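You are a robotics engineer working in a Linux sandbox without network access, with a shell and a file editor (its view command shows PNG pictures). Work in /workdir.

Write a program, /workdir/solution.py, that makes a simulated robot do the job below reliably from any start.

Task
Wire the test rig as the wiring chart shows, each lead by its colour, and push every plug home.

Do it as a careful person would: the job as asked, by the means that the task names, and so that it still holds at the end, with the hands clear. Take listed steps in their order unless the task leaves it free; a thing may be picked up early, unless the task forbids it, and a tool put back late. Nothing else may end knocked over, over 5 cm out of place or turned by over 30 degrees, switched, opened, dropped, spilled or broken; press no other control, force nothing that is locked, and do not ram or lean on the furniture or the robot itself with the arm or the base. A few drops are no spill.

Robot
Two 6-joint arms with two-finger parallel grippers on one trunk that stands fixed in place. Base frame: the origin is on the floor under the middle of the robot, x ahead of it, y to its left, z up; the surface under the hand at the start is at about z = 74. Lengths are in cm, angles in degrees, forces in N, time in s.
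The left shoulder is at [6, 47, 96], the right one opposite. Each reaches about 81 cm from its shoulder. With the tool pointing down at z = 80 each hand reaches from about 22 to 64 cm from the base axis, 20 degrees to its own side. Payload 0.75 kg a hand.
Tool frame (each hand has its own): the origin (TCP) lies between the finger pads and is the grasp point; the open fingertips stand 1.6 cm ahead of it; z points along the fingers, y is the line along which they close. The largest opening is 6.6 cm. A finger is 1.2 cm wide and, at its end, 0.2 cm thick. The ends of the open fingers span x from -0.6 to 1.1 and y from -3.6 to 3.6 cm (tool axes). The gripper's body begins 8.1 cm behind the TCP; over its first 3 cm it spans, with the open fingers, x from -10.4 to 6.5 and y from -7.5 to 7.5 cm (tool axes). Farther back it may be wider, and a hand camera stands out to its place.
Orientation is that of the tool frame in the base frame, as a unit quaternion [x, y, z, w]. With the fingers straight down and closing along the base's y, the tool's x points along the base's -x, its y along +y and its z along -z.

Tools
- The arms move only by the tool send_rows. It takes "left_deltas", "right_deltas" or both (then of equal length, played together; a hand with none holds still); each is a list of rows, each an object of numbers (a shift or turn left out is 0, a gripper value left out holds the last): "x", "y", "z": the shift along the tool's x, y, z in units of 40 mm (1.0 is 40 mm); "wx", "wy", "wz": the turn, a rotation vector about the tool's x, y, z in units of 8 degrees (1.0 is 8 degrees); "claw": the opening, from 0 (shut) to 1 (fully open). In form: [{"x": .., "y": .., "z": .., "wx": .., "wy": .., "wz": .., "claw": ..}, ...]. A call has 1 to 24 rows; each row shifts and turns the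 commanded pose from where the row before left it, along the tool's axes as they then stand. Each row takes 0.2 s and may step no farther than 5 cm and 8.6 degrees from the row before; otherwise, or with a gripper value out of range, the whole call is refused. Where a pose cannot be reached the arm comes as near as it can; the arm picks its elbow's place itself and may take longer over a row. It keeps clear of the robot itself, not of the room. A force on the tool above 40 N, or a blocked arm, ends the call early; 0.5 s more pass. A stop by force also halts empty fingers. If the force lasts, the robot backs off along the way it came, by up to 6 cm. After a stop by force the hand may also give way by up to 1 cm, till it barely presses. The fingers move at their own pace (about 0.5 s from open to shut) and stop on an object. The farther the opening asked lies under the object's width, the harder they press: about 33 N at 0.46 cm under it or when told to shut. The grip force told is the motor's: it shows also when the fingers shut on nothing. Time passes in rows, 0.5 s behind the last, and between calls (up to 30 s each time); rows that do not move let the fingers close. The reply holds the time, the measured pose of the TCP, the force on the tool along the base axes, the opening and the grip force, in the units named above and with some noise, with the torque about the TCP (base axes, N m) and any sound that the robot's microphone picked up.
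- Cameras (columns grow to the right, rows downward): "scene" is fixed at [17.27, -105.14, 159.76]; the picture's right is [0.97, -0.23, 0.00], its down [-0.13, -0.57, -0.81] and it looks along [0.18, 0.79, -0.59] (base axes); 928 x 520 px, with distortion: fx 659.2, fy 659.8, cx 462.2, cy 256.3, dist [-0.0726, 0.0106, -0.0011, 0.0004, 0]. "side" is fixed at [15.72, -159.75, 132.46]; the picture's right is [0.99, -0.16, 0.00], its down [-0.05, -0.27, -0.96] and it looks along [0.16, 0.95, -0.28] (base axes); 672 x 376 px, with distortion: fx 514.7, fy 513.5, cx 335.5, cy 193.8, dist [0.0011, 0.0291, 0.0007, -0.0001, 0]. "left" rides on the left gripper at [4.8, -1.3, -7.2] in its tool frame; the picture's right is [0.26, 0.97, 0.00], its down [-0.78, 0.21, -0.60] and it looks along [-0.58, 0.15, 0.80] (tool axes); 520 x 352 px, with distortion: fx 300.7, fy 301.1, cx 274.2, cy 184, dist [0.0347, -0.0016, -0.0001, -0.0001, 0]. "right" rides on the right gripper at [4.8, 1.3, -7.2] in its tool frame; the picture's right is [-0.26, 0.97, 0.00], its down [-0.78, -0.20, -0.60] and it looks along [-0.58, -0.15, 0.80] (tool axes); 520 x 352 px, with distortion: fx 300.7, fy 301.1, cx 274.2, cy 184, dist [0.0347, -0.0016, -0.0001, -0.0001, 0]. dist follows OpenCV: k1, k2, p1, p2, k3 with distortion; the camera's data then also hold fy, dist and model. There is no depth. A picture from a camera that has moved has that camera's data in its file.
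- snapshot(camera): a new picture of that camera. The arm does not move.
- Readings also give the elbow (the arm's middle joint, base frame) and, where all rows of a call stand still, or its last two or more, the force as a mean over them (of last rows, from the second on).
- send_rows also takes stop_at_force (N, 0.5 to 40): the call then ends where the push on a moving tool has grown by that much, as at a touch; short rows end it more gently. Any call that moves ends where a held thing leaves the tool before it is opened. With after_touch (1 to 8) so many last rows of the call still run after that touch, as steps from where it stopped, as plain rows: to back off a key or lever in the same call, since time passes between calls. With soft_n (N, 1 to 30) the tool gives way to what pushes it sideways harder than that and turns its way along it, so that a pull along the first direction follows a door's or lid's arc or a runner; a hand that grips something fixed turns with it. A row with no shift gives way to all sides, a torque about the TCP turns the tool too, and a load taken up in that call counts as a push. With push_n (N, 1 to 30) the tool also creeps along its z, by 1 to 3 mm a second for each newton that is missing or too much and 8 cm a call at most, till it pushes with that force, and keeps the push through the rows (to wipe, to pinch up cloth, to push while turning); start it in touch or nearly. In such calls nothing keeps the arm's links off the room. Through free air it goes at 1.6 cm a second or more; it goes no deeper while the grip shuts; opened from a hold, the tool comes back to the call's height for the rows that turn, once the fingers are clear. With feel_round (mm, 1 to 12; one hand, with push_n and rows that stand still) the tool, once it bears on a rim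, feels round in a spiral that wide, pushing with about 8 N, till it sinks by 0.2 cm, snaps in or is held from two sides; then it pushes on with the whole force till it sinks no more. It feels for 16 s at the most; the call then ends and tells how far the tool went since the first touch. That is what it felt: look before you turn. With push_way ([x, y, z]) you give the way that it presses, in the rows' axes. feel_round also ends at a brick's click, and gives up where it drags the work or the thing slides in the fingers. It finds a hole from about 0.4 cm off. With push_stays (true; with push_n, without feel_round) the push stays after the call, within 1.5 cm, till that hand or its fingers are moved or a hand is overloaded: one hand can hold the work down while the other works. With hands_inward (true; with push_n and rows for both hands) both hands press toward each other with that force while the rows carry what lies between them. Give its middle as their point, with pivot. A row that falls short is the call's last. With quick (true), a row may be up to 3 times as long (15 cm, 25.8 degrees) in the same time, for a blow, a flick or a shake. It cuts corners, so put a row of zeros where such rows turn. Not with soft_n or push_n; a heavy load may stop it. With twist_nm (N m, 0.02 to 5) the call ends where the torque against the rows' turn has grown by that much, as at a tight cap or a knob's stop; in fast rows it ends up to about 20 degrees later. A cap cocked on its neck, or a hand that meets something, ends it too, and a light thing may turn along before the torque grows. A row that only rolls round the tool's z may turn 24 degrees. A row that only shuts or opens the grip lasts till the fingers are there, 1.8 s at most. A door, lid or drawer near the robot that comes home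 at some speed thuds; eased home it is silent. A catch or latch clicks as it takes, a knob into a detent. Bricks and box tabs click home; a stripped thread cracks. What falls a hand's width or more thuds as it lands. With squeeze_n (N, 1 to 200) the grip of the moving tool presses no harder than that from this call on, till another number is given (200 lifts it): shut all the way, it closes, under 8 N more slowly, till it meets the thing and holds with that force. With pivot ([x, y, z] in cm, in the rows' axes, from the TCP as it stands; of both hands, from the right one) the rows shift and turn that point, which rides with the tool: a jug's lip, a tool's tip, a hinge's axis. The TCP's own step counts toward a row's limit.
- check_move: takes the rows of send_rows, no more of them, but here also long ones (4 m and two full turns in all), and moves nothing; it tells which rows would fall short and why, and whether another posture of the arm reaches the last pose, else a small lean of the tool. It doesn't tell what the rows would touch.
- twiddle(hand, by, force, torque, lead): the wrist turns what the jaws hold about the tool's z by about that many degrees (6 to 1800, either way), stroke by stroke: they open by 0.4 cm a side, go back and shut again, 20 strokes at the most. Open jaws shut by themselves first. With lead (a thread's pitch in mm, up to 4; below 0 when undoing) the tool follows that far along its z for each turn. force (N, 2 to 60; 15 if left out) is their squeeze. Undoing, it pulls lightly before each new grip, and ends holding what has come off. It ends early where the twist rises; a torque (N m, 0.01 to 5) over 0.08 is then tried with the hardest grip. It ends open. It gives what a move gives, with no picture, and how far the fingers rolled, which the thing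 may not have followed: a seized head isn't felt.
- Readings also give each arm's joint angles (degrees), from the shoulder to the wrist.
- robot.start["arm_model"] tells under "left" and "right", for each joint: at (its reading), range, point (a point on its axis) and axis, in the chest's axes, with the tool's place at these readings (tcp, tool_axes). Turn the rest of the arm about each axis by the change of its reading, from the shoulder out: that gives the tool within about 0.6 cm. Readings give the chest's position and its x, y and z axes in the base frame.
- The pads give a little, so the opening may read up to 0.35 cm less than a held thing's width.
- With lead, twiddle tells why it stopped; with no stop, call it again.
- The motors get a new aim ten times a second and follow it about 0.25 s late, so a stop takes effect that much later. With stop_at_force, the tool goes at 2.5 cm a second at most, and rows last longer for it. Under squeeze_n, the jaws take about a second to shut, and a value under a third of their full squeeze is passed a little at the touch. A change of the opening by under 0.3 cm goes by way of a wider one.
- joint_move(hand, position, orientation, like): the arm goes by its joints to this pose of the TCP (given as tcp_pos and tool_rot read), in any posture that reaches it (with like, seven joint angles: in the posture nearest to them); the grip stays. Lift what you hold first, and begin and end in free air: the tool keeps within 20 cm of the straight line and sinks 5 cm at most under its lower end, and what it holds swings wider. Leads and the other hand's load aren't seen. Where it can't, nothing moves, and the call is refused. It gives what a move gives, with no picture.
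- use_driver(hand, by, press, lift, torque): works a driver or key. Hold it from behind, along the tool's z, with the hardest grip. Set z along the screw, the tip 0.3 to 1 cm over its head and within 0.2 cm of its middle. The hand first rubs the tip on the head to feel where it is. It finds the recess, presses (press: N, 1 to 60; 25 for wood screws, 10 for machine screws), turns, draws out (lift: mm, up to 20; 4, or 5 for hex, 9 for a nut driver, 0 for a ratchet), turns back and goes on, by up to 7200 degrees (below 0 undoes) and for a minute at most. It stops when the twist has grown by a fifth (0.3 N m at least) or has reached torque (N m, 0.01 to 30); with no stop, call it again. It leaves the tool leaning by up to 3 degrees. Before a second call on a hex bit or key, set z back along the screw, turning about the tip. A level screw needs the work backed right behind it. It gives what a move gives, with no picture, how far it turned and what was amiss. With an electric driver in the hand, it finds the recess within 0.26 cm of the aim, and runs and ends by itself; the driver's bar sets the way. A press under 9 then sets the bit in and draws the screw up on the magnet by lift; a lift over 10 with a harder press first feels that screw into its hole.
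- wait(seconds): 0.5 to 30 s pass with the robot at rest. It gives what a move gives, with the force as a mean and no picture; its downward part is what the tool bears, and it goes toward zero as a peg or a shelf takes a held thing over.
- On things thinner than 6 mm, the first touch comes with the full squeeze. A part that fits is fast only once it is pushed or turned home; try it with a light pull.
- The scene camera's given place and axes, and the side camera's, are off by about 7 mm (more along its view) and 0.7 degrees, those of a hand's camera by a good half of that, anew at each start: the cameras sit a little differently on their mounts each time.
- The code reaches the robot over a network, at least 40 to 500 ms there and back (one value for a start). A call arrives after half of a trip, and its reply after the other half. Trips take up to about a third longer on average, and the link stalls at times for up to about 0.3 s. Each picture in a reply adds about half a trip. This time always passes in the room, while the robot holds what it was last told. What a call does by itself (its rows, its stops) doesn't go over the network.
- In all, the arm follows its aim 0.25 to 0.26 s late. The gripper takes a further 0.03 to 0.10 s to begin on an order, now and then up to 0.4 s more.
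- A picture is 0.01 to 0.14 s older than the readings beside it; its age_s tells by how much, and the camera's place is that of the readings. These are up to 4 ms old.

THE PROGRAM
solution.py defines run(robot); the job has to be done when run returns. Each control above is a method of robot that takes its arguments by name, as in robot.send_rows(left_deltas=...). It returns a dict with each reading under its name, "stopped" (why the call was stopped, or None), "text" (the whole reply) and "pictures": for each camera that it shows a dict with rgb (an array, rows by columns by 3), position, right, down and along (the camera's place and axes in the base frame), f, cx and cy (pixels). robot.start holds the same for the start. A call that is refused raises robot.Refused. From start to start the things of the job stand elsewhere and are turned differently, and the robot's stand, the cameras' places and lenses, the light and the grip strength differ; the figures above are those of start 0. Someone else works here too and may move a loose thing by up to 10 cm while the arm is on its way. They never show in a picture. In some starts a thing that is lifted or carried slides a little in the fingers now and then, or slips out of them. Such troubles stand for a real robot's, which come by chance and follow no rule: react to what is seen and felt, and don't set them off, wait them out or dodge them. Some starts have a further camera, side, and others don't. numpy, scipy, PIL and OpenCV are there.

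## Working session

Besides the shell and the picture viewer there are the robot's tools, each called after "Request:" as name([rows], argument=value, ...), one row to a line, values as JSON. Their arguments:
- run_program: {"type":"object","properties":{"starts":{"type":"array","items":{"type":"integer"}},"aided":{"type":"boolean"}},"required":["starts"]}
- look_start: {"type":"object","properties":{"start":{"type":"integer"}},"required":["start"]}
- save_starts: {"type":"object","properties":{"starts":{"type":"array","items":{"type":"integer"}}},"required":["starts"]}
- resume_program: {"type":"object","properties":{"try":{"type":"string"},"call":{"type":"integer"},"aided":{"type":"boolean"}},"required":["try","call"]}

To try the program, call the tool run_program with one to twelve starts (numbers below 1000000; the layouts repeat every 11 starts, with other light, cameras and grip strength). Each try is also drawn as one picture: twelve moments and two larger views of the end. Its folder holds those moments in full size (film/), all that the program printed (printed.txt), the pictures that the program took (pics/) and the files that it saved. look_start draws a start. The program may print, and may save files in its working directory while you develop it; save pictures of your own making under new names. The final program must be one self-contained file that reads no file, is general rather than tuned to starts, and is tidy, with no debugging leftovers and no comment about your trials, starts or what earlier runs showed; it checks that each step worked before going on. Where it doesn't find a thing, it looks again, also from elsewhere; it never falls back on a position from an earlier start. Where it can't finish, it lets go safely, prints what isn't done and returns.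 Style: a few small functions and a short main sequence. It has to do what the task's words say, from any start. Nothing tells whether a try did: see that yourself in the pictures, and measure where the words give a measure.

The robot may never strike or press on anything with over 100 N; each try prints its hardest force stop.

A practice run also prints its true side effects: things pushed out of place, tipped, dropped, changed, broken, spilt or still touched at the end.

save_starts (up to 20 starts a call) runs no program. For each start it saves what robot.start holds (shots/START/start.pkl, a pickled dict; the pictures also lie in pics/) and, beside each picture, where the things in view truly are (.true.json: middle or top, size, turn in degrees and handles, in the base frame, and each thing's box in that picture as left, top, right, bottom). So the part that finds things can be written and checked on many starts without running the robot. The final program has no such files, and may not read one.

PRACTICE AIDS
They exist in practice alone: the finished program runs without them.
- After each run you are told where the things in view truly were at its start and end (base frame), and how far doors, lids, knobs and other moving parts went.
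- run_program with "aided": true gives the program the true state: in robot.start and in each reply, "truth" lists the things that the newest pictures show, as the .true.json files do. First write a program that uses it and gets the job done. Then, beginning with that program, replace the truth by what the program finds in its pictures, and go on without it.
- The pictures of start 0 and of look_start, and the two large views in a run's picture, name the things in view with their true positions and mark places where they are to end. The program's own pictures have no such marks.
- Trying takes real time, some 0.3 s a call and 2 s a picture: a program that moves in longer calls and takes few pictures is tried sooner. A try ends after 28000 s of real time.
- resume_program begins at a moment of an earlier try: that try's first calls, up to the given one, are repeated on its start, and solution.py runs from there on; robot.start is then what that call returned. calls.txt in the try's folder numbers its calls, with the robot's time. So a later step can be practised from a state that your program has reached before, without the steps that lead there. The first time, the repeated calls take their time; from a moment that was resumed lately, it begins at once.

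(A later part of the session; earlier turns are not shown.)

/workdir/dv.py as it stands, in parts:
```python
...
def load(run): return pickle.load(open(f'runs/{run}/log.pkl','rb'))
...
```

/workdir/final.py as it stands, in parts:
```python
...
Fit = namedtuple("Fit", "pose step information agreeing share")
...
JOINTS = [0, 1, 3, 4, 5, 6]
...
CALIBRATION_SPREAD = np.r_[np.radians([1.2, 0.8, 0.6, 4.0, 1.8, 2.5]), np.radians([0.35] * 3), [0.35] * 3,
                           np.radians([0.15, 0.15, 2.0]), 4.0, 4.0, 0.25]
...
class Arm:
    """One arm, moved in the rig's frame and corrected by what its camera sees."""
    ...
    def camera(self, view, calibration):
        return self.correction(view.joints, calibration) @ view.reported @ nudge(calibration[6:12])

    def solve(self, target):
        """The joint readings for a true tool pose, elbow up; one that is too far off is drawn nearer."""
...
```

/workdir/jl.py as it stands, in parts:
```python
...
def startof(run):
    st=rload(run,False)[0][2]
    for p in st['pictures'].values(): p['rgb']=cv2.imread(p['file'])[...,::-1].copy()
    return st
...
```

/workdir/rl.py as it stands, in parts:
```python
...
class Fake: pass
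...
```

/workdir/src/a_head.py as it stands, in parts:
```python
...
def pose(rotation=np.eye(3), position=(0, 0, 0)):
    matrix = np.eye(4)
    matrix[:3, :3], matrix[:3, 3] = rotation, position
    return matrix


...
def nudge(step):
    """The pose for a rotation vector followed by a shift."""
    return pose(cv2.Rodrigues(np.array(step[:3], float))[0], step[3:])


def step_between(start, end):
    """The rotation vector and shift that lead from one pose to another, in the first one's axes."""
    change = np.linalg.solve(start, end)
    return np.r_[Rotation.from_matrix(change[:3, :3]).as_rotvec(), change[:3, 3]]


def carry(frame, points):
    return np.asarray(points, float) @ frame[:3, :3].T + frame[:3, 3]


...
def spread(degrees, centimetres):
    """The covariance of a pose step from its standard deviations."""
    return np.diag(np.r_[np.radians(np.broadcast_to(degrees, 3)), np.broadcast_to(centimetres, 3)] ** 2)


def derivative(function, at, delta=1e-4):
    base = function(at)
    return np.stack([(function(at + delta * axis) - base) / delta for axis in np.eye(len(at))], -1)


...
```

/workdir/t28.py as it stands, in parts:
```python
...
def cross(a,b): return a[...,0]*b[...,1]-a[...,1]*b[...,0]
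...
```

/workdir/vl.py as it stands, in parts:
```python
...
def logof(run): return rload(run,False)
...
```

```bash
cd /workdir && cat > t39.py <<'E'
"""linearised calibration data"""
from jl import *
import glob,pickle,os
D={}
for f in sorted(glob.glob('cache/02*.pkl')):
    run=os.path.basename(f)[:-4]; C=pickle.load(open(f,'rb')); r=Fake(); r.start=startof(run); L=logof(run)
    for n,side in enumerate(('left','right')):
        arm=Arm(r,side); ks=[k for k in C if C[k]['side']==side]
        cal=C[ks[len(ks)//2]]['cal']; rows=[]
        for k in ks:
            d=C[k]; fit=d['fit']
            if fit is None: continue
            fit=Fit(*fit)
            class V: joints=d['joints']; reported=d['reported']
            pred=lambda c: np.linalg.inv(arm.camera(V,c))
            res=step_between(fit.pose,pred(cal)); J=derivative(lambda c: step_between(fit.pose,pred(c)),cal)
            lever=derivative(lambda s: step_between(fit.pose,nudge(s)@fit.pose),np.zeros(6))
            # geometry
            frame,piv,ax=np.eye(4),[],[]
            for p,a,t in zip(arm.pivots,arm.axes,d['joints']+cal[:6]-arm.rest):
                piv.append(carry(frame,p)); ax.append(frame[:3,:3]@a); R=cv2.Rodrigues(a*t)[0]; frame=frame@pose(R,p-R@p)
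            tool=frame@arm.rest_pose
            # last motion
            prev=[np.radians(e[2][side+'_joint angles'])[JOINTS] for e in L[max(k-12,0):k+1] if side+'_joint angles' in e[2]]
            rows.append(dict(k=k,res=res,J=J,lever=lever,info=fit.information,n=fit.agreeing,share=fit.share,q=d['joints'],piv=np.array(piv),ax=np.array(ax),tool=tool,kind=d['kind'],opening=d['opening'],pose=fit.pose,prev=np.array(prev),online=step_between(fit.pose,pred(d['cal'])),force=np.array(L[k-1][2].get(side+'_force',[0,0,0])),torque=np.array(L[k-1][2].get(side+'_torque',[0,0,0]))))
        D[run,side]=dict(rows=rows,cal=cal)
    print(run,end=' ',flush=True)
pickle.dump(D,open('cache/lin.pkl','wb'))
E
time python t39.py
cat > t40.py <<'E'
from jl import *
import pickle,sys
np.set_printoptions(precision=2,suppress=True,linewidth=220)
D=pickle.load(open('cache/lin.pkl','rb'))
def good(r): return r['share']>0.8 and r['n']>=60
def torque(r,p):  # gravity torque about each joint for a unit mass at p
    return np.einsum('ij,ij->i',r['ax'],np.cross(p-r['piv'],(0,0,-1)))
def W(r,slack=spread(0.08,0.03)):
    return np.linalg.inv(np.linalg.inv(r['info']+1e-4*np.eye(6))+r['lever']@slack@r['lever'].T)
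def batch(d,feat=None,sd=None,ok=good):
    rows=[r for r in d['rows'] if ok(r)]
    Js=[np.c_[r['J'],r['J'][:,:6]@feat(r)] if feat else r['J'] for r in rows]
    P=np.r_[CALIBRATION_SPREAD,sd if feat else []]; P[6:12]*=0.3
    x0=np.r_[d['cal'][:6],np.zeros(len(P)-6)]
    w=np.ones(len(rows)); Ws=[W(r) for r in rows]
    for it in range(3):
        A=np.diag(1/P**2); b=-x0/P**2
        for r,J,Wi,wi in zip(rows,Js,Ws,w): A=A+wi*J.T@Wi@J; b=b-wi*J.T@Wi@r['res']
        x=np.linalg.solve(A,b); e=[r['res']+J@x for r,J in zip(rows,Js)]
        chi=np.array([ei@Wi@ei for ei,Wi in zip(e,Ws)]); w=1/(1+chi/30)
    return rows,x,np.array(e),chi
if __name__=='__main__':
    for key,d in D.items():
        rows,x,e,chi=batch(d); print(key,len(rows),'chi med %.1f mean %.1f max %.0f'%(np.median(chi),chi.mean(),chi.max()),'off',np.degrees(d['cal'][:6]+x[:6]))
E
python t40.py
```

```text
024_start44 024_start45 024_start46 024_start47 024_start48 024_start49 024_start50 024_start51 024_start52 024_start53 024_start54 025_start55 025_start56 025_start57 025_start58 025_start59 025_start60 025_start61 025_start62 025_start63 025_start64 025_start65 026_start66 026_start67 026_start68 026_start69 026_start70 026_start71 026_start72 026_start73 026_start74 026_start75 026_start76 026_start87 ('024_start44', 'left') 49 chi med 1.1 mean 21.4 max 759 off [ 2.76  0.61  0.04 -4.09  2.39  4.51]
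('024_start44', 'right') 41 chi med 0.4 mean 0.8 max 5 off [ 0.07 -0.15  0.12 -0.24 -0.82  0.35]
('024_start45', 'left') 55 chi med 0.9 mean 1.3 max 8 off [-0.04  0.31 -0.51  0.79 -0.93  0.37]
('024_start45', 'right') 57 chi med 0.7 mean 0.9 max 4 off [ 0.26  0.5   0.01 -6.53 -2.04 -3.15]
('024_start46', 'left') 66 chi med 1.2 mean 1.9 max 17 off [-0.07  0.13  0.01 -0.21 -0.86 -2.13]
('024_start46', 'right') 55 chi med 0.6 mean 1.1 max 12 off [ 0.01 -0.12 -0.55  1.72 -1.92 -1.49]
('024_start47', 'left') 51 chi med 1.2 mean 1.9 max 16 off [-0.06 -0.05  0.01  1.01  1.72 -1.22]
('024_start47', 'right') 51 chi med 0.6 mean 0.6 max 2 off [-0.04  0.15  0.34  1.23  0.98 -0.72]
('024_start48', 'left') 54 chi med 0.8 mean 1.4 max 8 off [-0.1   0.14  0.49  3.41 -0.28  0.67]
('024_start48', 'right') 25 chi med 0.6 mean 0.6 max 1 off [-0.05  0.2   0.25 -1.92 -1.57  1.45]
('024_start49', 'left') 37 chi med 0.8 mean 1.2 max 6 off [-0.3  -0.05  0.12  3.8   0.62 -0.34]
('024_start49', 'right') 42 chi med 0.5 mean 0.8 max 8 off [ 0.03 -0.11 -0.16 -1.27  0.28  5.19]
('024_start50', 'left') 95 chi med 1.8 mean 18.6 max 1467 off [ 1.08 -0.26 -0.32  3.16 -1.05  1.54]
('024_start50', 'right') 53 chi med 1.0 mean 2.3 max 19 off [-0.08  0.28 -0.29  0.68 -1.74  3.36]
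('024_start51', 'left') 71 chi med 1.2 mean 1.8 max 14 off [-0.18 -0.07  0.05  4.72 -1.42  1.55]
('024_start51', 'right') 95 chi med 0.4 mean 0.6 max 4 off [-0.01  0.12 -0.31 -2.64 -0.54  3.54]
('024_start52', 'left') 84 chi med 0.9 mean 1.9 max 17 off [-0.08  0.19 -0.34  1.77 -3.16 -1.31]
('024_start52', 'right') 49 chi med 0.4 mean 0.5 max 2 off [-0.17  0.19 -0.36  1.65 -0.44  1.42]
('024_start53', 'left') 56 chi med 1.3 mean 2.0 max 24 off [-0.01  0.14 -0.05 -1.06 -0.45 -2.45]
('024_start53', 'right') 49 chi med 0.6 mean 0.9 max 4 off [-0.02 -0.14 -0.21  2.87 -0.05 -0.21]
('024_start54', 'left') 121 chi med 0.7 mean 1.4 max 22 off [-0.22  0.18 -0.36  4.5   1.64  2.92]
('024_start54', 'right') 77 chi med 0.6 mean 0.7 max 3 off [ 0.05  0.2  -0.62  1.2  -0.13 -0.22]
('025_start55', 'left') 56 chi med 1.5 mean 54.0 max 1553 off [-1.32  0.63  0.01 -4.14  2.41  4.69]
('025_start55', 'right') 39 chi med 0.6 mean 0.8 max 3 off [ 0.01 -0.3   0.12 -0.19 -0.7   0.48]
('025_start56', 'left') 53 chi med 1.0 mean 1.5 max 24 off [-0.07  0.26 -0.47  0.81 -0.96  0.3 ]
('025_start56', 'right') 50 chi med 0.5 mean 0.7 max 4 off [ 0.28  0.58 -0.03 -6.53 -2.01 -3.24]
('025_start57', 'left') 65 chi med 1.1 mean 2.0 max 24 off [-0.02  0.23 -0.03 -0.29 -0.82 -1.98]
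('025_start57', 'right') 49 chi med 0.7 mean 0.9 max 6 off [ 0.02 -0.14 -0.59  1.75 -1.88 -1.39]
('025_start58', 'left') 49 chi med 1.0 mean 1.8 max 21 off [-0.07 -0.04 -0.08  0.94  1.83 -1.08]
('025_start58', 'right') 49 chi med 0.5 mean 0.8 max 4 off [-0.16  0.14  0.29  1.28  1.03 -0.67]
('025_start59', 'left') 61 chi med 0.9 mean 1.4 max 7 off [-0.12  0.17  0.5   3.42 -0.3   0.65]
('025_start59', 'right') 66 chi med 0.4 mean 0.6 max 3 off [-0.12  0.2   0.26 -1.91 -1.57  1.41]
('025_start60', 'left') 39 chi med 1.0 mean 1.5 max 9 off [-0.24 -0.01  0.12  3.8   0.59 -0.39]
('025_start60', 'right') 41 chi med 0.5 mean 0.8 max 6 off [ 0.05 -0.21 -0.19 -1.27  0.32  5.13]
('025_start61', 'left') 106 chi med 0.8 mean 1.7 max 30 off [-0.06 -0.01 -0.52  3.08 -0.91  1.57]
('025_start61', 'right') 59 chi med 0.5 mean 0.7 max 9 off [-0.05  0.32 -0.31  0.75 -1.72  3.41]
('025_start62', 'left') 68 chi med 1.0 mean 1.4 max 7 off [-0.18 -0.06  0.03  4.76 -1.42  1.41]
('025_start62', 'right') 60 chi med 0.5 mean 0.7 max 8 off [-0.    0.1  -0.3  -2.64 -0.53  3.61]
('025_start63', 'left') 65 chi med 1.1 mean 2.3 max 26 off [-0.06  0.25 -0.42  1.77 -3.06 -1.22]
('025_start63', 'right') 25 chi med 0.5 mean 0.6 max 2 off [-0.17  0.1  -0.34  1.65 -0.43  1.57]
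('025_start64', 'left') 62 chi med 1.2 mean 1.8 max 11 off [-0.02  0.2  -0.03 -1.04 -0.47 -2.36]
('025_start64', 'right') 50 chi med 0.9 mean 2.6 max 45 off [-0.02 -0.14 -0.19  2.89 -0.11 -0.31]
('025_start65', 'left') 77 chi med 1.3 mean 1.9 max 18 off [-0.28  0.21 -0.38  4.46  1.64  3.04]
('025_start65', 'right') 79 chi med 0.8 mean 1.2 max 12 off [-0.06  0.27 -0.61  1.19 -0.16 -0.07]
('026_start66', 'left') 50 chi med 1.5 mean 59.3 max 1863 off [ 1.95  0.66  0.07 -4.13  2.34  4.6 ]
('026_start66', 'right') 44 chi med 0.5 mean 0.8 max 5 off [ 0.02 -0.24  0.13 -0.21 -0.82  0.37]
('026_start67', 'left') 51 chi med 0.9 mean 1.4 max 11 off [-0.07  0.24 -0.49  0.79 -0.94  0.3 ]
('026_start67', 'right') 47 chi med 0.7 mean 0.9 max 4 off [ 0.28  0.52 -0.05 -6.54 -1.99 -3.34]
('026_start68', 'left') 68 chi med 0.9 mean 1.4 max 7 off [-0.01  0.17  0.   -0.21 -0.85 -2.12]
('026_start68', 'right') 58 chi med 0.8 mean 1.0 max 7 off [ 0.03 -0.23 -0.59  1.72 -1.81 -1.36]
('026_start69', 'left') 48 chi med 1.4 mean 2.5 max 18 off [-0.01 -0.02 -0.09  0.93  1.9  -1.02]
('026_start69', 'right') 52 chi med 1.0 mean 1.7 max 10 off [ 0.09  0.26  0.33  1.29  0.87 -0.72]
('026_start70', 'left') 60 chi med 0.8 mean 1.3 max 9 off [-0.14  0.2   0.49  3.35 -0.32  0.74]
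('026_start70', 'right') 51 chi med 0.7 mean 1.0 max 6 off [ 0.01  0.12  0.31 -1.85 -1.57  1.47]
('026_start71', 'left') 38 chi med 0.8 mean 1.5 max 10 off [-0.26  0.02  0.13  3.84  0.57 -0.43]
('026_start71', 'right') 40 chi med 0.5 mean 0.7 max 3 off [ 0.06 -0.21 -0.17 -1.26  0.32  5.18]
('026_start72', 'left') 83 chi med 0.8 mean 1.5 max 21 off [-0.02  0.03 -0.49  3.15 -1.    1.41]
('026_start72', 'right') 46 chi med 0.4 mean 0.5 max 2 off [-0.07  0.33 -0.29  0.67 -1.74  3.44]
('026_start73', 'left') 67 chi med 1.0 mean 1.7 max 16 off [-0.19 -0.04  0.08  4.75 -1.49  1.56]
('026_start73', 'right') 70 chi med 0.4 mean 0.6 max 2 off [ 0.02  0.11 -0.25 -2.64 -0.61  3.54]
('026_start74', 'left') 76 chi med 1.2 mean 2.3 max 17 off [-0.64  0.28 -0.42  1.73 -3.1  -1.26]
('026_start74', 'right') 32 chi med 0.6 mean 0.8 max 4 off [-0.23  0.08 -0.33  1.67 -0.44  1.45]
('026_start75', 'left') 58 chi med 0.9 mean 1.8 max 26 off [-0.03  0.18 -0.03 -1.05 -0.47 -2.42]
('026_start75', 'right') 49 chi med 0.4 mean 0.7 max 5 off [-0.03 -0.13 -0.19  2.91 -0.04 -0.22]
('026_start76', 'left') 51 chi med 0.9 mean 1.5 max 9 off [-0.3   0.19 -0.36  4.47  1.65  3.12]
('026_start76', 'right') 67 chi med 0.5 mean 0.7 max 4 off [ 0.18  0.2  -0.56  1.21 -0.16 -0.31]
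('026_start87', 'left') 55 chi med 1.1 mean 1.7 max 9 off [-0.29  0.19 -0.37  4.43  1.7   3.22]
('026_start87', 'right') 54 chi med 0.6 mean 0.7 max 4 off [ 0.03  0.24 -0.58  1.24 -0.2  -0.4 ]
real	1m11.572s
user	1m11.271s
sys	0m0.352s
```

```bash
cd /workdir && cat > t41.py <<'E'
from t40 import *
for key in [('026_start66','left'),('024_start50','left')]:
    d=D[key]; rows,x,e,chi=batch(d,ok=lambda r:r['share']>0.75 and r['n']>=40); print(key)
    for r,ei,c in zip(rows,e,chi):
        if key[0][-2:]=='50' and c<10: continue
        J=r['J'][:,:6]; Wi=W(r,spread(0.01,0.003))
        single=[(ei@Wi@ei-(J[:,j]@Wi@ei)**2/(J[:,j]@Wi@J[:,j])) for j in range(6)]
        dq=-np.linalg.solve(J.T@Wi@J+np.eye(6)/np.radians(0.7)**2,J.T@Wi@ei)
        cam=np.linalg.inv(r['pose'])[:3,3]
        print(r['k'],r['kind'][:4],r['n'],'chi %.0f'%c,'q',np.degrees(r['q']).round(),'dq',np.degrees(dq),'cam',cam.round(),'best',int(np.argmin(single)),'%.0f/%.0f'%(min(single),ei@Wi@ei),'tq',torque(r,carry(r['tool'],(1,0,-10))).round())
E
python t41.py
```

```text
('026_start66', 'left')
37 look 196 chi 1 q [58. 35. 67. 13. 84. 44.] dq [-0.05  0.   -0.03 -0.01  0.01 -0.03] cam [-29.   1.  25.] best 3 2/21 tq [ 0. 49. 27. -2. -2.  0.]
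39 look 253 chi 0 q [ 46.  12. 103.  12.  72.  30.] dq [ 0.02  0.03 -0.04  0.02  0.05  0.02] cam [-29.  17.  26.] best 1 3/10 tq [ 0. 37. 24. -2. -3.  0.]
41 look 195 chi 4 q [ 26.  -5. 124.   9.  69.  11.] dq [-0.06 -0.08  0.12  0.09  0.03 -0.16] cam [-29.  32.  26.] best 1 13/96 tq [ 0. 27. 23. -1. -3. -0.]
43 look 119 chi 4 q [ -1. -10. 130.   2.  69. -14.] dq [ 0.15  0.27 -0.08  0.   -0.17  0.1 ] cam [-29.  45.  26.] best 5 8/24 tq [ 0. 24. 23.  0. -3. -0.]
45 look 75 chi 1 q [  1.   4. 114.   4.  60. -13.] dq [ 0.07  0.03 -0.01 -0.09 -0.07 -0.04] cam [-19.  44.  25.] best 3 1/5 tq [ 0. 34. 25.  0. -1. -0.]
47 look 127 chi 3 q [ 30.  13. 100.   4.  64.  16.] dq [ 0.07 -0.11 -0.   -0.03  0.17  0.05] cam [-18.  24.  25.] best 3 4/5 tq [ 0. 40. 26. -0. -1.  0.]
49 look 182 chi 1 q [47. 33. 68.  4. 76. 33.] dq [-0.   -0.   -0.05  0.01 -0.01 -0.01] cam [-19.   7.  25.] best 2 0/28 tq [ 0. 50. 28. -1. -1.  0.]
91 look 85 chi 3 q [  8.  11. 103.   6.  73.   4.] dq [ 0.05  0.21 -0.08 -0.09 -0.18  0.01] cam [-16.  38.  26.] best 4 3/6 tq [ 0. 37. 24. -0. -3.  0.]
93 glan 63 chi 1 q [  6.  15. 124.  -1.  23.   7.] dq [-0.01 -0.06  0.04 -0.12  0.02 -0.06] cam [-17.  40.  13.] best 1 1/2 tq [ 0. 35. 21.  0.  2.  0.]
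107 look 140 chi 2 q [ 17.  13. 100.   7.  74.  12.] dq [-0.04  0.12 -0.1   0.01 -0.03 -0.02] cam [-17.  32.  27.] best 4 1/17 tq [ 0. 38. 25. -1. -3.  0.]
109 glan 147 chi 4 q [  6.  17. 122.  21.  26. -48.] dq [-0.12 -0.   -0.02  0.06  0.1  -0.28] cam [-16.  40.  13.] best 3 11/20 tq [ 0. 36. 21. -1.  1. -0.]
121 look 68 chi 2 q [  0.  11. 105.   4.  72.  -3.] dq [ 0.04 -0.   -0.   -0.04 -0.1  -0.02] cam [-16.  43.  26.] best 1 2/22 tq [ 0. 36. 24. -0. -3.  0.]
123 look 192 chi 2 q [ 26.  -5. 124.   8.  69.  12.] dq [-0.02 -0.09  0.1   0.02  0.03 -0.1 ] cam [-29.  32.  26.] best 1 4/31 tq [ 0. 27. 23. -1. -3.  0.]
125 look 124 chi 3 q [ -2. -10. 130.   2.  69. -14.] dq [ 0.12  0.2  -0.05  0.06 -0.13  0.08] cam [-29.  45.  26.] best 0 3/19 tq [ 0. 24. 23.  0. -3. -0.]
127 look 75 chi 1 q [  1.   4. 114.   4.  60. -13.] dq [ 0.08  0.04 -0.01 -0.1  -0.09 -0.05] cam [-18.  44.  25.] best 3 2/7 tq [ 0. 34. 25.  0. -1. -0.]
129 look 127 chi 2 q [ 30.  12. 102.   4.  63.  16.] dq [ 0.04 -0.11  0.   -0.    0.12  0.07] cam [-19.  25.  25.] best 1 2/3 tq [ 0. 39. 26. -0. -1.  0.]
131 look 181 chi 2 q [40. 18. 94. 11. 74. 34.] dq [ 0.1   0.04 -0.11 -0.08  0.11  0.21] cam [-22.  16.  26.] best 3 3/6 tq [ 0. 41. 26. -2. -2.  0.]
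207 look 161 chi 2 q [38. 29. 76. 10. 81. 33.] dq [ 0.01  0.04 -0.13 -0.05  0.07 -0.02] cam [-17.  14.  26.] best 2 2/40 tq [ 0. 47. 27. -2. -2.  0.]
209 glan 81 chi 1 q [ 40.  26. 107. -15.  27.  39.] dq [-0.03  0.06 -0.01 -0.04 -0.11 -0.1 ] cam [-18.  18.  13.] best 5 2/7 tq [ 0. 43. 24.  1.  2.  0.]
239 look 54 chi 4 q [  6.  23. 103.   3.  43.   4.] dq [ 0.05 -0.01  0.02 -0.17 -0.07 -0.09] cam [-10.  39.  17.] best 5 3/7 tq [ 0. 42. 24.  0.  0. -0.]
241 look 178 chi 2 q [44. 36. 63. 10. 85. 40.] dq [-0.05 -0.02 -0.02  0.01 -0.02 -0.08] cam [-18.   7.  26.] best 1 3/40 tq [ 0. 50. 28. -2. -2.  0.]
243 glan 187 chi 0 q [ 42.  27. 105.  -4.  25.  13.] dq [ 0.   -0.    0.04  0.06 -0.07 -0.03] cam [-19.  16.  13.] best 0 1/4 tq [ 0. 44. 24.  0.  2.  0.]
263 look 84 chi 15 q [ 23.  22. 108. -13.  29.  33.] dq [-0.2  -0.26  0.4   0.33 -0.45 -0.67] cam [-12.  28.  15.] best 3 24/28 tq [ 0. 42. 25.  1.  2.  0.]
265 look 282 chi 0 q [58. 35. 67. 12. 84. 43.] dq [-0.01  0.02 -0.03 -0.01  0.    0.03] cam [-29.   1.  26.] best 0 1/7 tq [ 0. 50. 27. -2. -2.  0.]
267 look 230 chi 2 q [ 46.  11. 104.  12.  72.  30.] dq [-0.04  0.08 -0.03 -0.02  0.02 -0.09] cam [-29.  17.  26.] best 1 2/21 tq [ 0. 37. 25. -2. -3. -0.]
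269 look 147 chi 2 q [ 26.  -5. 124.   9.  68.  11.] dq [ 0.03 -0.08  0.06  0.04  0.06  0.  ] cam [-29.  32.  26.] best 4 4/18 tq [ 0. 27. 23. -1. -3. -0.]
271 look 83 chi 4 q [ -2. -10. 131.   2.  68. -14.] dq [ 0.12  0.27 -0.08  0.14 -0.17  0.13] cam [-29.  45.  26.] best 0 5/14 tq [ 0. 24. 23.  0. -3. -0.]
273 look 54 chi 0 q [  1.   4. 114.   4.  60. -13.] dq [ 0.04  0.03 -0.01 -0.11 -0.04 -0.03] cam [-18.  44.  25.] best 3 0/1 tq [ 0. 34. 25.  0. -1. -0.]
275 look 102 chi 2 q [ 30.  12. 102.   4.  63.  16.] dq [ 0.08 -0.12  0.01 -0.06  0.12  0.04] cam [-19.  25.  25.] best 5 3/5 tq [ 0. 39. 26. -0. -1.  0.]
277 look 185 chi 1 q [47. 34. 67.  4. 77. 34.] dq [ 0.02 -0.05  0.   -0.02  0.02  0.04] cam [-19.   7.  25.] best 1 0/11 tq [ 0. 50. 28. -1. -1.  0.]
279 look 204 chi 973 q [ 49.  56.  27.  12. 101.  47.] dq [-0.09  0.37  0.85  0.23  0.68  0.37] cam [-18.   0.  25.] best 2 135/26139 tq [ 0. 57. 28. -2. -2.  0.]
281 glan 138 chi 2 q [49. 55. 49. -4. 59. 28.] dq [ 0.03 -0.03  0.   -0.04 -0.01  0.1 ] cam [-13.   0.  13.] best 2 1/30 tq [ 0. 59. 31.  1.  1. -0.]
283 look 202 chi 13 q [48. 54. 30. 13. 96. 63.] dq [-0.09 -0.08  0.17  0.13  0.05  0.16] cam [-17.  -2.  26.] best 5 39/309 tq [ 0. 57. 29. -2. -1. -0.]
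285 glan 145 chi 1 q [50. 50. 60. -5. 54. 30.] dq [-0.   -0.03  0.04 -0.04 -0.1   0.01] cam [-15.   2.  13.] best 1 1/40 tq [ 0. 57. 30.  1.  1.  0.]
297 look 212 chi 8 q [54. 53. 32. 13. 97. 52.] dq [ 0.   -0.04  0.07  0.03  0.03  0.26] cam [-22.  -3.  26.] best 5 13/172 tq [ 0. 56. 28. -2. -1. -0.]
316 look 183 chi 1833 q [44. 56. 27. 13. 99. 61.] dq [-0.36  0.61  1.01  0.65  1.16  0.01] cam [-13.   2.  25.] best 2 71/41912 tq [ 0. 57. 28. -2. -1.  0.]
348 look 273 chi 1 q [58. 35. 66. 13. 84. 43.] dq [-0.03 -0.01  0.09 -0.   -0.12 -0.04] cam [-29.   1.  25.] best 0 2/5 tq [ 0. 50. 27. -2. -2.  0.]
350 look 174 chi 1 q [46. 34. 65.  5. 77. 33.] dq [ 0.03 -0.06  0.06 -0.03 -0.02  0.07] cam [-18.   7.  26.] best 3 1/3 tq [ 0. 51. 29. -1. -1.  0.]
352 look 170 chi 1 q [ 39.   8. 107.  11.  69.  33.] dq [ 0.05  0.    0.01 -0.02  0.02  0.06] cam [-27.  20.  27.] best 4 1/7 tq [ 0. 36. 25. -2. -2. -0.]
354 glan 108 chi 3 q [ 49.  15. 128. -31.  33.  95.] dq [ 0.13 -0.1   0.11  0.08  0.06  0.05] cam [-28.  20.  13.] best 2 2/18 tq [ 0. 33. 19.  1. -1.  0.]
397 look 69 chi 5 q [ 29.  25. 103. -15.  32.  40.] dq [ 0.15  0.13 -0.29 -0.16  0.39  0.28] cam [-12.  23.  15.] best 0 8/22 tq [ 0. 45. 26.  1.  2. -0.]
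399 look 154 chi 0 q [44. 14. 97. 11. 72. 38.] dq [ 0.05  0.01  0.01 -0.01  0.01  0.06] cam [-26.  15.  27.] best 1 1/6 tq [ 0. 40. 26. -2. -2.  0.]
401 glan 254 chi 0 q [ 40.  20. 116.   4.  24.  -2.] dq [ 0.01 -0.05  0.07 -0.01 -0.02  0.03] cam [-22.  21.  13.] best 2 1/1 tq [ 0. 39. 22.  0.  2. -0.]
446 look 129 chi 1 q [45. 50. 55. -9. 61. 47.] dq [-0.01 -0.01  0.03 -0.01 -0.07 -0.05] cam [-11.   4.  16.] best 4 2/8 tq [ 0. 57. 30.  1.  1. -0.]
448 look 238 chi 0 q [58. 34. 67. 13. 83. 43.] dq [ 0.   -0.    0.05 -0.01 -0.08  0.  ] cam [-29.   1.  26.] best 4 1/1 tq [ 0. 50. 27. -2. -2. -0.]
456 glan 143 chi 1 q [ 62.  55.  59. -27.  50.  64.] dq [-0.01  0.05 -0.08 -0.05  0.01 -0.  ] cam [-21.  -5.   9.] best 2 1/10 tq [ 0. 58. 30.  3.  1.  0.]
464 glan 65 chi 1 q [ 46.  41.  80. -24.  41.  61.] dq [-0.01  0.03 -0.11  0.13  0.1  -0.15] cam [-13.   8.  12.] best 0 2/5 tq [ 0. 52. 28.  2.  1. -0.]
478 look 69 chi 3 q [ 38.  30.  93. -20.  37.  51.] dq [-0.04  0.04  0.06  0.07 -0.17 -0.05] cam [-12.  16.  15.] best 1 6/20 tq [ 0. 48. 27.  2.  2.  0.]
484 glan 105 chi 0 q [ 54.  48.  74.   9.  22. -12.] dq [-0.01 -0.09  0.11  0.03  0.02  0.  ] cam [-18.  -0.   9.] best 0 0/2 tq [ 0. 56. 30. -0.  4. -0.]
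492 glan 75 chi 5 q [ 55.  53.  62. -34.  48.  73.] dq [ 0.01 -0.08  0.19 -0.15 -0.16  0.06] cam [-15.  -1.   9.] best 2 6/11 tq [ 0. 58. 30.  4.  1. -0.]
511 look 110 chi 1 q [ 53.  52.  57. -26.  53.  63.] dq [ 0.    0.02 -0.01  0.08 -0.02 -0.08] cam [-13.  -1.  13.] best 3 7/45 tq [ 0. 58. 31.  3.  2.  0.]
519 look 52 chi 0 q [  1.  12. 103.   4.  73.  -2.] dq [ 0.01 -0.01 -0.02 -0.03 -0.02 -0.03] cam [-16.  43.  26.] best 1 0/4 tq [ 0. 37. 24. -0. -3.  0.]
542 look 47 chi 4 q [ 13.  19. 111.  -5.  29.  18.] dq [-0.03  0.08 -0.08 -0.07  0.05  0.15] cam [-11.  34.  16.] best 0 3/45 tq [ 0. 41. 25.  0.  2. -0.]
567 look 53 chi 2 q [ 44.  41.  74. -15.  49.  51.] dq [-0.01  0.06 -0.01  0.01 -0.1  -0.06] cam [-12.   8.  15.] best 0 4/9 tq [ 0. 53. 29.  2.  1.  0.]
677 look 48 chi 0 q [46. 41. 67. -7. 60. 46.] dq [ 0.03 -0.05  0.02 -0.02  0.06  0.03] cam [-14.   6.  18.] best 4 1/1 tq [ 0. 54. 29.  1.  1.  0.]
679 look 49 chi 7 q [51. 60. 31. -7. 78. 50.] dq [-0.01 -0.08  0.08  0.13  0.16  0.19] cam [-14.  -3.  17.] best 4 3/84 tq [ 0. 60. 31.  1.  1.  0.]
697 look 42 chi 2 q [  7.  17. 116.  -3.  24.   9.] dq [-0.02  0.1  -0.08 -0.03  0.02  0.08] cam [-12.  39.  15.] best 0 4/19 tq [ 0. 39. 24.  0.  2.  0.]
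709 look 50 chi 4 q [ 14.  18. 114.  -8.  25.  20.] dq [-0.02  0.1  -0.11 -0.03  0.06  0.12] cam [-12.  35.  15.] best 0 6/30 tq [ 0. 40. 25.  1.  2.  0.]
721 look 56 chi 25 q [ 23.  22. 108. -12.  29.  32.] dq [-0.23 -0.32  0.46  0.33 -0.5  -0.81] cam [-12.  28.  15.] best 3 31/51 tq [ 0. 43. 25.  1.  2.  0.]
733 look 46 chi 7 q [ 29.  25. 102. -14.  32.  39.] dq [ 0.06 -0.09 -0.04  0.04  0.13  0.1 ] cam [-12.  23.  15.] best 1 10/21 tq [ 0. 45. 26.  1.  2. -0.]
745 look 44 chi 4 q [ 37.  32.  91. -14.  40.  46.] dq [-0.03  0.09  0.    0.08 -0.16 -0.04] cam [-12.  16.  15.] best 3 9/20 tq [ 0. 48. 27.  1.  2.  0.]
757 look 57 chi 1 q [ 44.  41.  74. -14.  49.  50.] dq [-0.03 -0.01  0.04  0.04 -0.09 -0.11] cam [-12.   8.  15.] best 5 1/1 tq [ 0. 53. 29.  2.  1. -0.]
769 look 64 chi 0 q [ 47.  48.  61. -14.  56.  52.] dq [ 0.02  0.02 -0.02 -0.06 -0.02  0.03] cam [-12.   3.  15.] best 4 0/5 tq [ 0. 56. 30.  2.  1.  0.]
781 look 72 chi 1 q [ 51.  54.  50. -18.  59.  57.] dq [ 0.01  0.02 -0.   -0.   -0.02  0.06] cam [-13.  -1.  15.] best 3 1/4 tq [ 0. 59. 31.  3.  2.  0.]
797 look 41 chi 0 q [ 10.  15. 114.  -0.  36.  10.] dq [ 0.01 -0.02  0.   -0.02  0.02 -0.02] cam [-14.  37.  18.] best 1 0/0 tq [ 0. 38. 24.  0.  1.  0.]
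803 look 45 chi 0 q [46. 40. 68. -7. 60. 47.] dq [ 0.01 -0.05  0.02  0.01  0.05  0.04] cam [-14.   6.  18.] best 0 1/2 tq [ 0. 54. 29.  1.  1.  0.]
('024_start50', 'left')
432 glan 118 chi 12 q [ 48.  48.  64. -10.  55.  21.] dq [ 0.04 -0.07 -0.05 -0.09 -0.02  0.05] cam [-15.   0.  13.] best 2 3/278 tq [ 0. 56. 29.  1.  2.  0.]
456 look 175 chi 1476 q [ 49.  61.  20.   5. 107.  61.] dq [ 0.3  -0.82 -0.78 -0.51 -0.85  0.26] cam [-18.  -6.  26.] best 2 89/27981 tq [ 0. 57. 28. -2. -1.  0.]
500 look 169 chi 14 q [53. 50. 38.  5. 99. 51.] dq [-0.14  0.04  0.03 -0.04 -0.09  0.09] cam [-22.  -5.  26.] best 0 6/165 tq [ 0. 55. 28. -2. -2. -0.]
605 glan 101 chi 11 q [ 42.  38.  84. -24.  45.  53.] dq [ 0.08 -0.06  0.12  0.06 -0.08 -0.07] cam [-14.   7.  12.] best 0 14/294 tq [ 0. 51. 28.  2.  2. -0.]
652 glan 90 chi 14 q [ 31.  22. 114. -26.  30.  49.] dq [ 0.16 -0.35  0.24  0.04  0.23  0.03] cam [-18.  20.  13.] best 1 23/27 tq [ 0. 40. 23.  1.  2. -0.]
706 look 132 chi 10 q [ 19.  -5. 124.  -1.  74.   6.] dq [ 0.02 -0.05  0.03  0.01 -0.09 -0.28] cam [-30.  31.  26.] best 5 21/178 tq [ 0. 26. 23. -0. -3. -0.]
742 glan 65 chi 12 q [ 15.  17. 123. -23.  23.  37.] dq [-0.11  0.25 -0.08  0.   -0.1  -0.01] cam [-17.  31.  12.] best 2 11/148 tq [ 0. 36. 22.  1.  2.  0.]
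761 look 77 chi 13 q [ 18.  22. 107. -15.  33.  25.] dq [-0.22 -0.14  0.32  0.49 -0.52 -0.84] cam [-12.  27.  15.] best 5 14/22 tq [ 0. 42. 26.  1.  2.  0.]
789 look 57 chi 15 q [  8.  20. 110.  -8.  33.   9.] dq [-0.08  0.21 -0.1   0.16 -0.2  -0.07] cam [-12.  34.  15.] best 5 30/59 tq [ 0. 41. 26.  0.  2. -0.]
```

```bash
cd /workdir && cat > t42.py <<'E'
from jl import *
np.set_printoptions(precision=2,suppress=True,linewidth=220)
for run,ks in (('026_start66',(279,283,297,316,805)),('024_start50',(456,500))):
    L=logof(run)
    for k in ks:
        for i in range(k-1,k+2):
            name,kw,r=L[i]
            print(run,i,name,[len(v) if isinstance(v,list) else v for v in kw.values()],r.get('time_s'),r.get('left_joint angles'),r.get('left_tcp_pos'),r.get('left_force'),{a:(b.get('age_s'),np.round(b['position'],2)) for a,b in (r.get('pictures') or {}).items()})
        print()
print(L[456][2]['text']); print(L[455][2]['text'])
E
python t42.py
```

```text
026_start66 278 send_rows [5] 433.4 [48.6, 56.5, 0.0, 26.6, 11.9, 100.8, 47.1] [40.47, 1.82, 91.7] [-9.7, 12.3, -2.6] {}
026_start66 279 snapshot ['left'] None None None None {'left': (0.038, array([37.13,  1.37, 99.82]))}
026_start66 280 send_rows [7] 438.9 [49.4, 54.9, 0.0, 49.3, -3.9, 58.9, 27.5] [47.82, 0.08, 81.96] [0.7, -1.2, 2.2] {}

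026_start66 282 send_rows [10] 443.6 [48.3, 54.4, 0.0, 30.3, 13.4, 95.6, 62.5] [40.88, 0.95, 91.93] [12.5, -13.9, 1.4] {}
026_start66 283 snapshot ['left'] None None None None {'left': (0.047, array([ 37.9 ,  -0.29, 100.11]))}
026_start66 284 send_rows [9] 448.2 [50.1, 49.8, 0.0, 59.8, -5.2, 54.5, 30.5] [45.9, 1.48, 81.64] [0.8, -1.1, 2.8] {}

026_start66 296 send_rows [10] 480.2 [53.6, 53.3, 0.0, 31.7, 12.7, 97.0, 51.6] [36.18, -1.26, 92.28] [4.9, -7.4, -2.0] {}
026_start66 297 snapshot ['left'] None None None None {'left': (0.036, array([ 32.85,  -1.58, 100.41]))}
026_start66 298 send_rows [13] 485.1 [14.7, -16.2, 0.0, 126.4, 5.1, 66.9, 10.6] [31.28, 38.69, 96.26] [6.4, -1.5, 0.6] {}

026_start66 315 send_rows [12] 516.7 [43.5, 56.3, 0.0, 27.0, 13.1, 98.9, 60.7] [44.46, 4.37, 91.71] [-9.9, 10.8, -2.0] {}
026_start66 316 snapshot ['left'] None None None None {'left': (0.028, array([41.59,  2.8 , 99.89]))}
026_start66 317 send_rows [12] 521.2 [14.9, -16.1, 0.0, 126.8, 5.1, 65.6, 11.6] [31.48, 38.53, 95.99] [5.1, -2.2, 1.0] {}

026_start66 804 send_rows [5] 1177.8 [51.5, 61.5, 0.0, 28.4, -6.8, 79.4, 48.8] [47.02, -0.8, 85.65] [-9.1, 11.5, -0.4] {}
026_start66 805 snapshot ['left'] None None None None {'left': (0.049, array([40.75, -1.4 , 91.74]))}
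026_start66 806 send_rows [14] 1181.8 [14.9, -16.9, 0.0, 127.7, 5.3, 65.2, 11.7] [31.14, 38.6, 95.94] [5.7, -1.9, -0.8] {}

024_start50 455 send_rows [13] 663.5 [48.9, 60.9, 0.0, 20.1, 5.2, 106.9, 60.7] [41.51, 3.67, 90.38] [6.0, -7.7, -0.5] {}
024_start50 456 snapshot ['left'] None None None None {'left': (0.137, array([38.16,  1.09, 98.05]))}
024_start50 457 send_rows [6] 667.2 [35.7, 28.1, 0.0, 75.8, 5.0, 84.1, 49.6] [42.16, 18.92, 92.73] [8.3, -6.1, -0.6] {}

024_start50 499 send_rows [8] 733.3 [52.8, 50.1, 0.0, 38.2, 4.6, 99.3, 50.9] [37.52, 2.91, 91.85] [-9.6, 12.6, -2.8] {}
024_start50 500 snapshot ['left'] None None None None {'left': (0.124, array([33.71,  1.28, 99.66]))}
024_start50 501 send_rows [5] 735.6 [55.7, 28.1, 0.0, 78.0, 5.2, 84.5, 41.3] [29.69, 9.16, 91.8] [8.6, -9.8, -1.2] {}

taken
time_s: 663.5
left_tcp_pos: [41.51, 3.67, 90.38]
left_tool_rot: [-0.093, 0.992, 0.03, -0.076]
left_force: [6.0, -7.7, -0.5]
left_torque: [0.13, 0.01, 0.02]
left_gripper_width: 6.58
left_grip_force: 0.0
left_joint angles: [48.9, 60.9, 0.0, 20.1, 5.2, 106.9, 60.7]
left_elbow: [25.05, 24.84, 105.35]
right_tcp_pos: [31.76, -31.61, 96.3]
right_tool_rot: [-0.04, 0.999, -0.008, -0.011]
right_force: [5.0, 2.7, 0.0]
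right_torque: [0.02, -0.12, 0.03]
right_gripper_width: 6.57
right_grip_force: 0.0
right_joint angles: [31.0, -6.8, 0.0, 116.7, -0.2, 71.7, 26.4]
right_elbow: [8.06, -45.87, 126.63]
left joints allow a turn about the tool's z of: [230.0, -110.0]
chest position: [0.0, -0.0, 96.0]
chest axes: [[1.0, 0.0, 0.0], [0.0, 1.0, 0.0], [0.0, 0.0, 1.0]]
```

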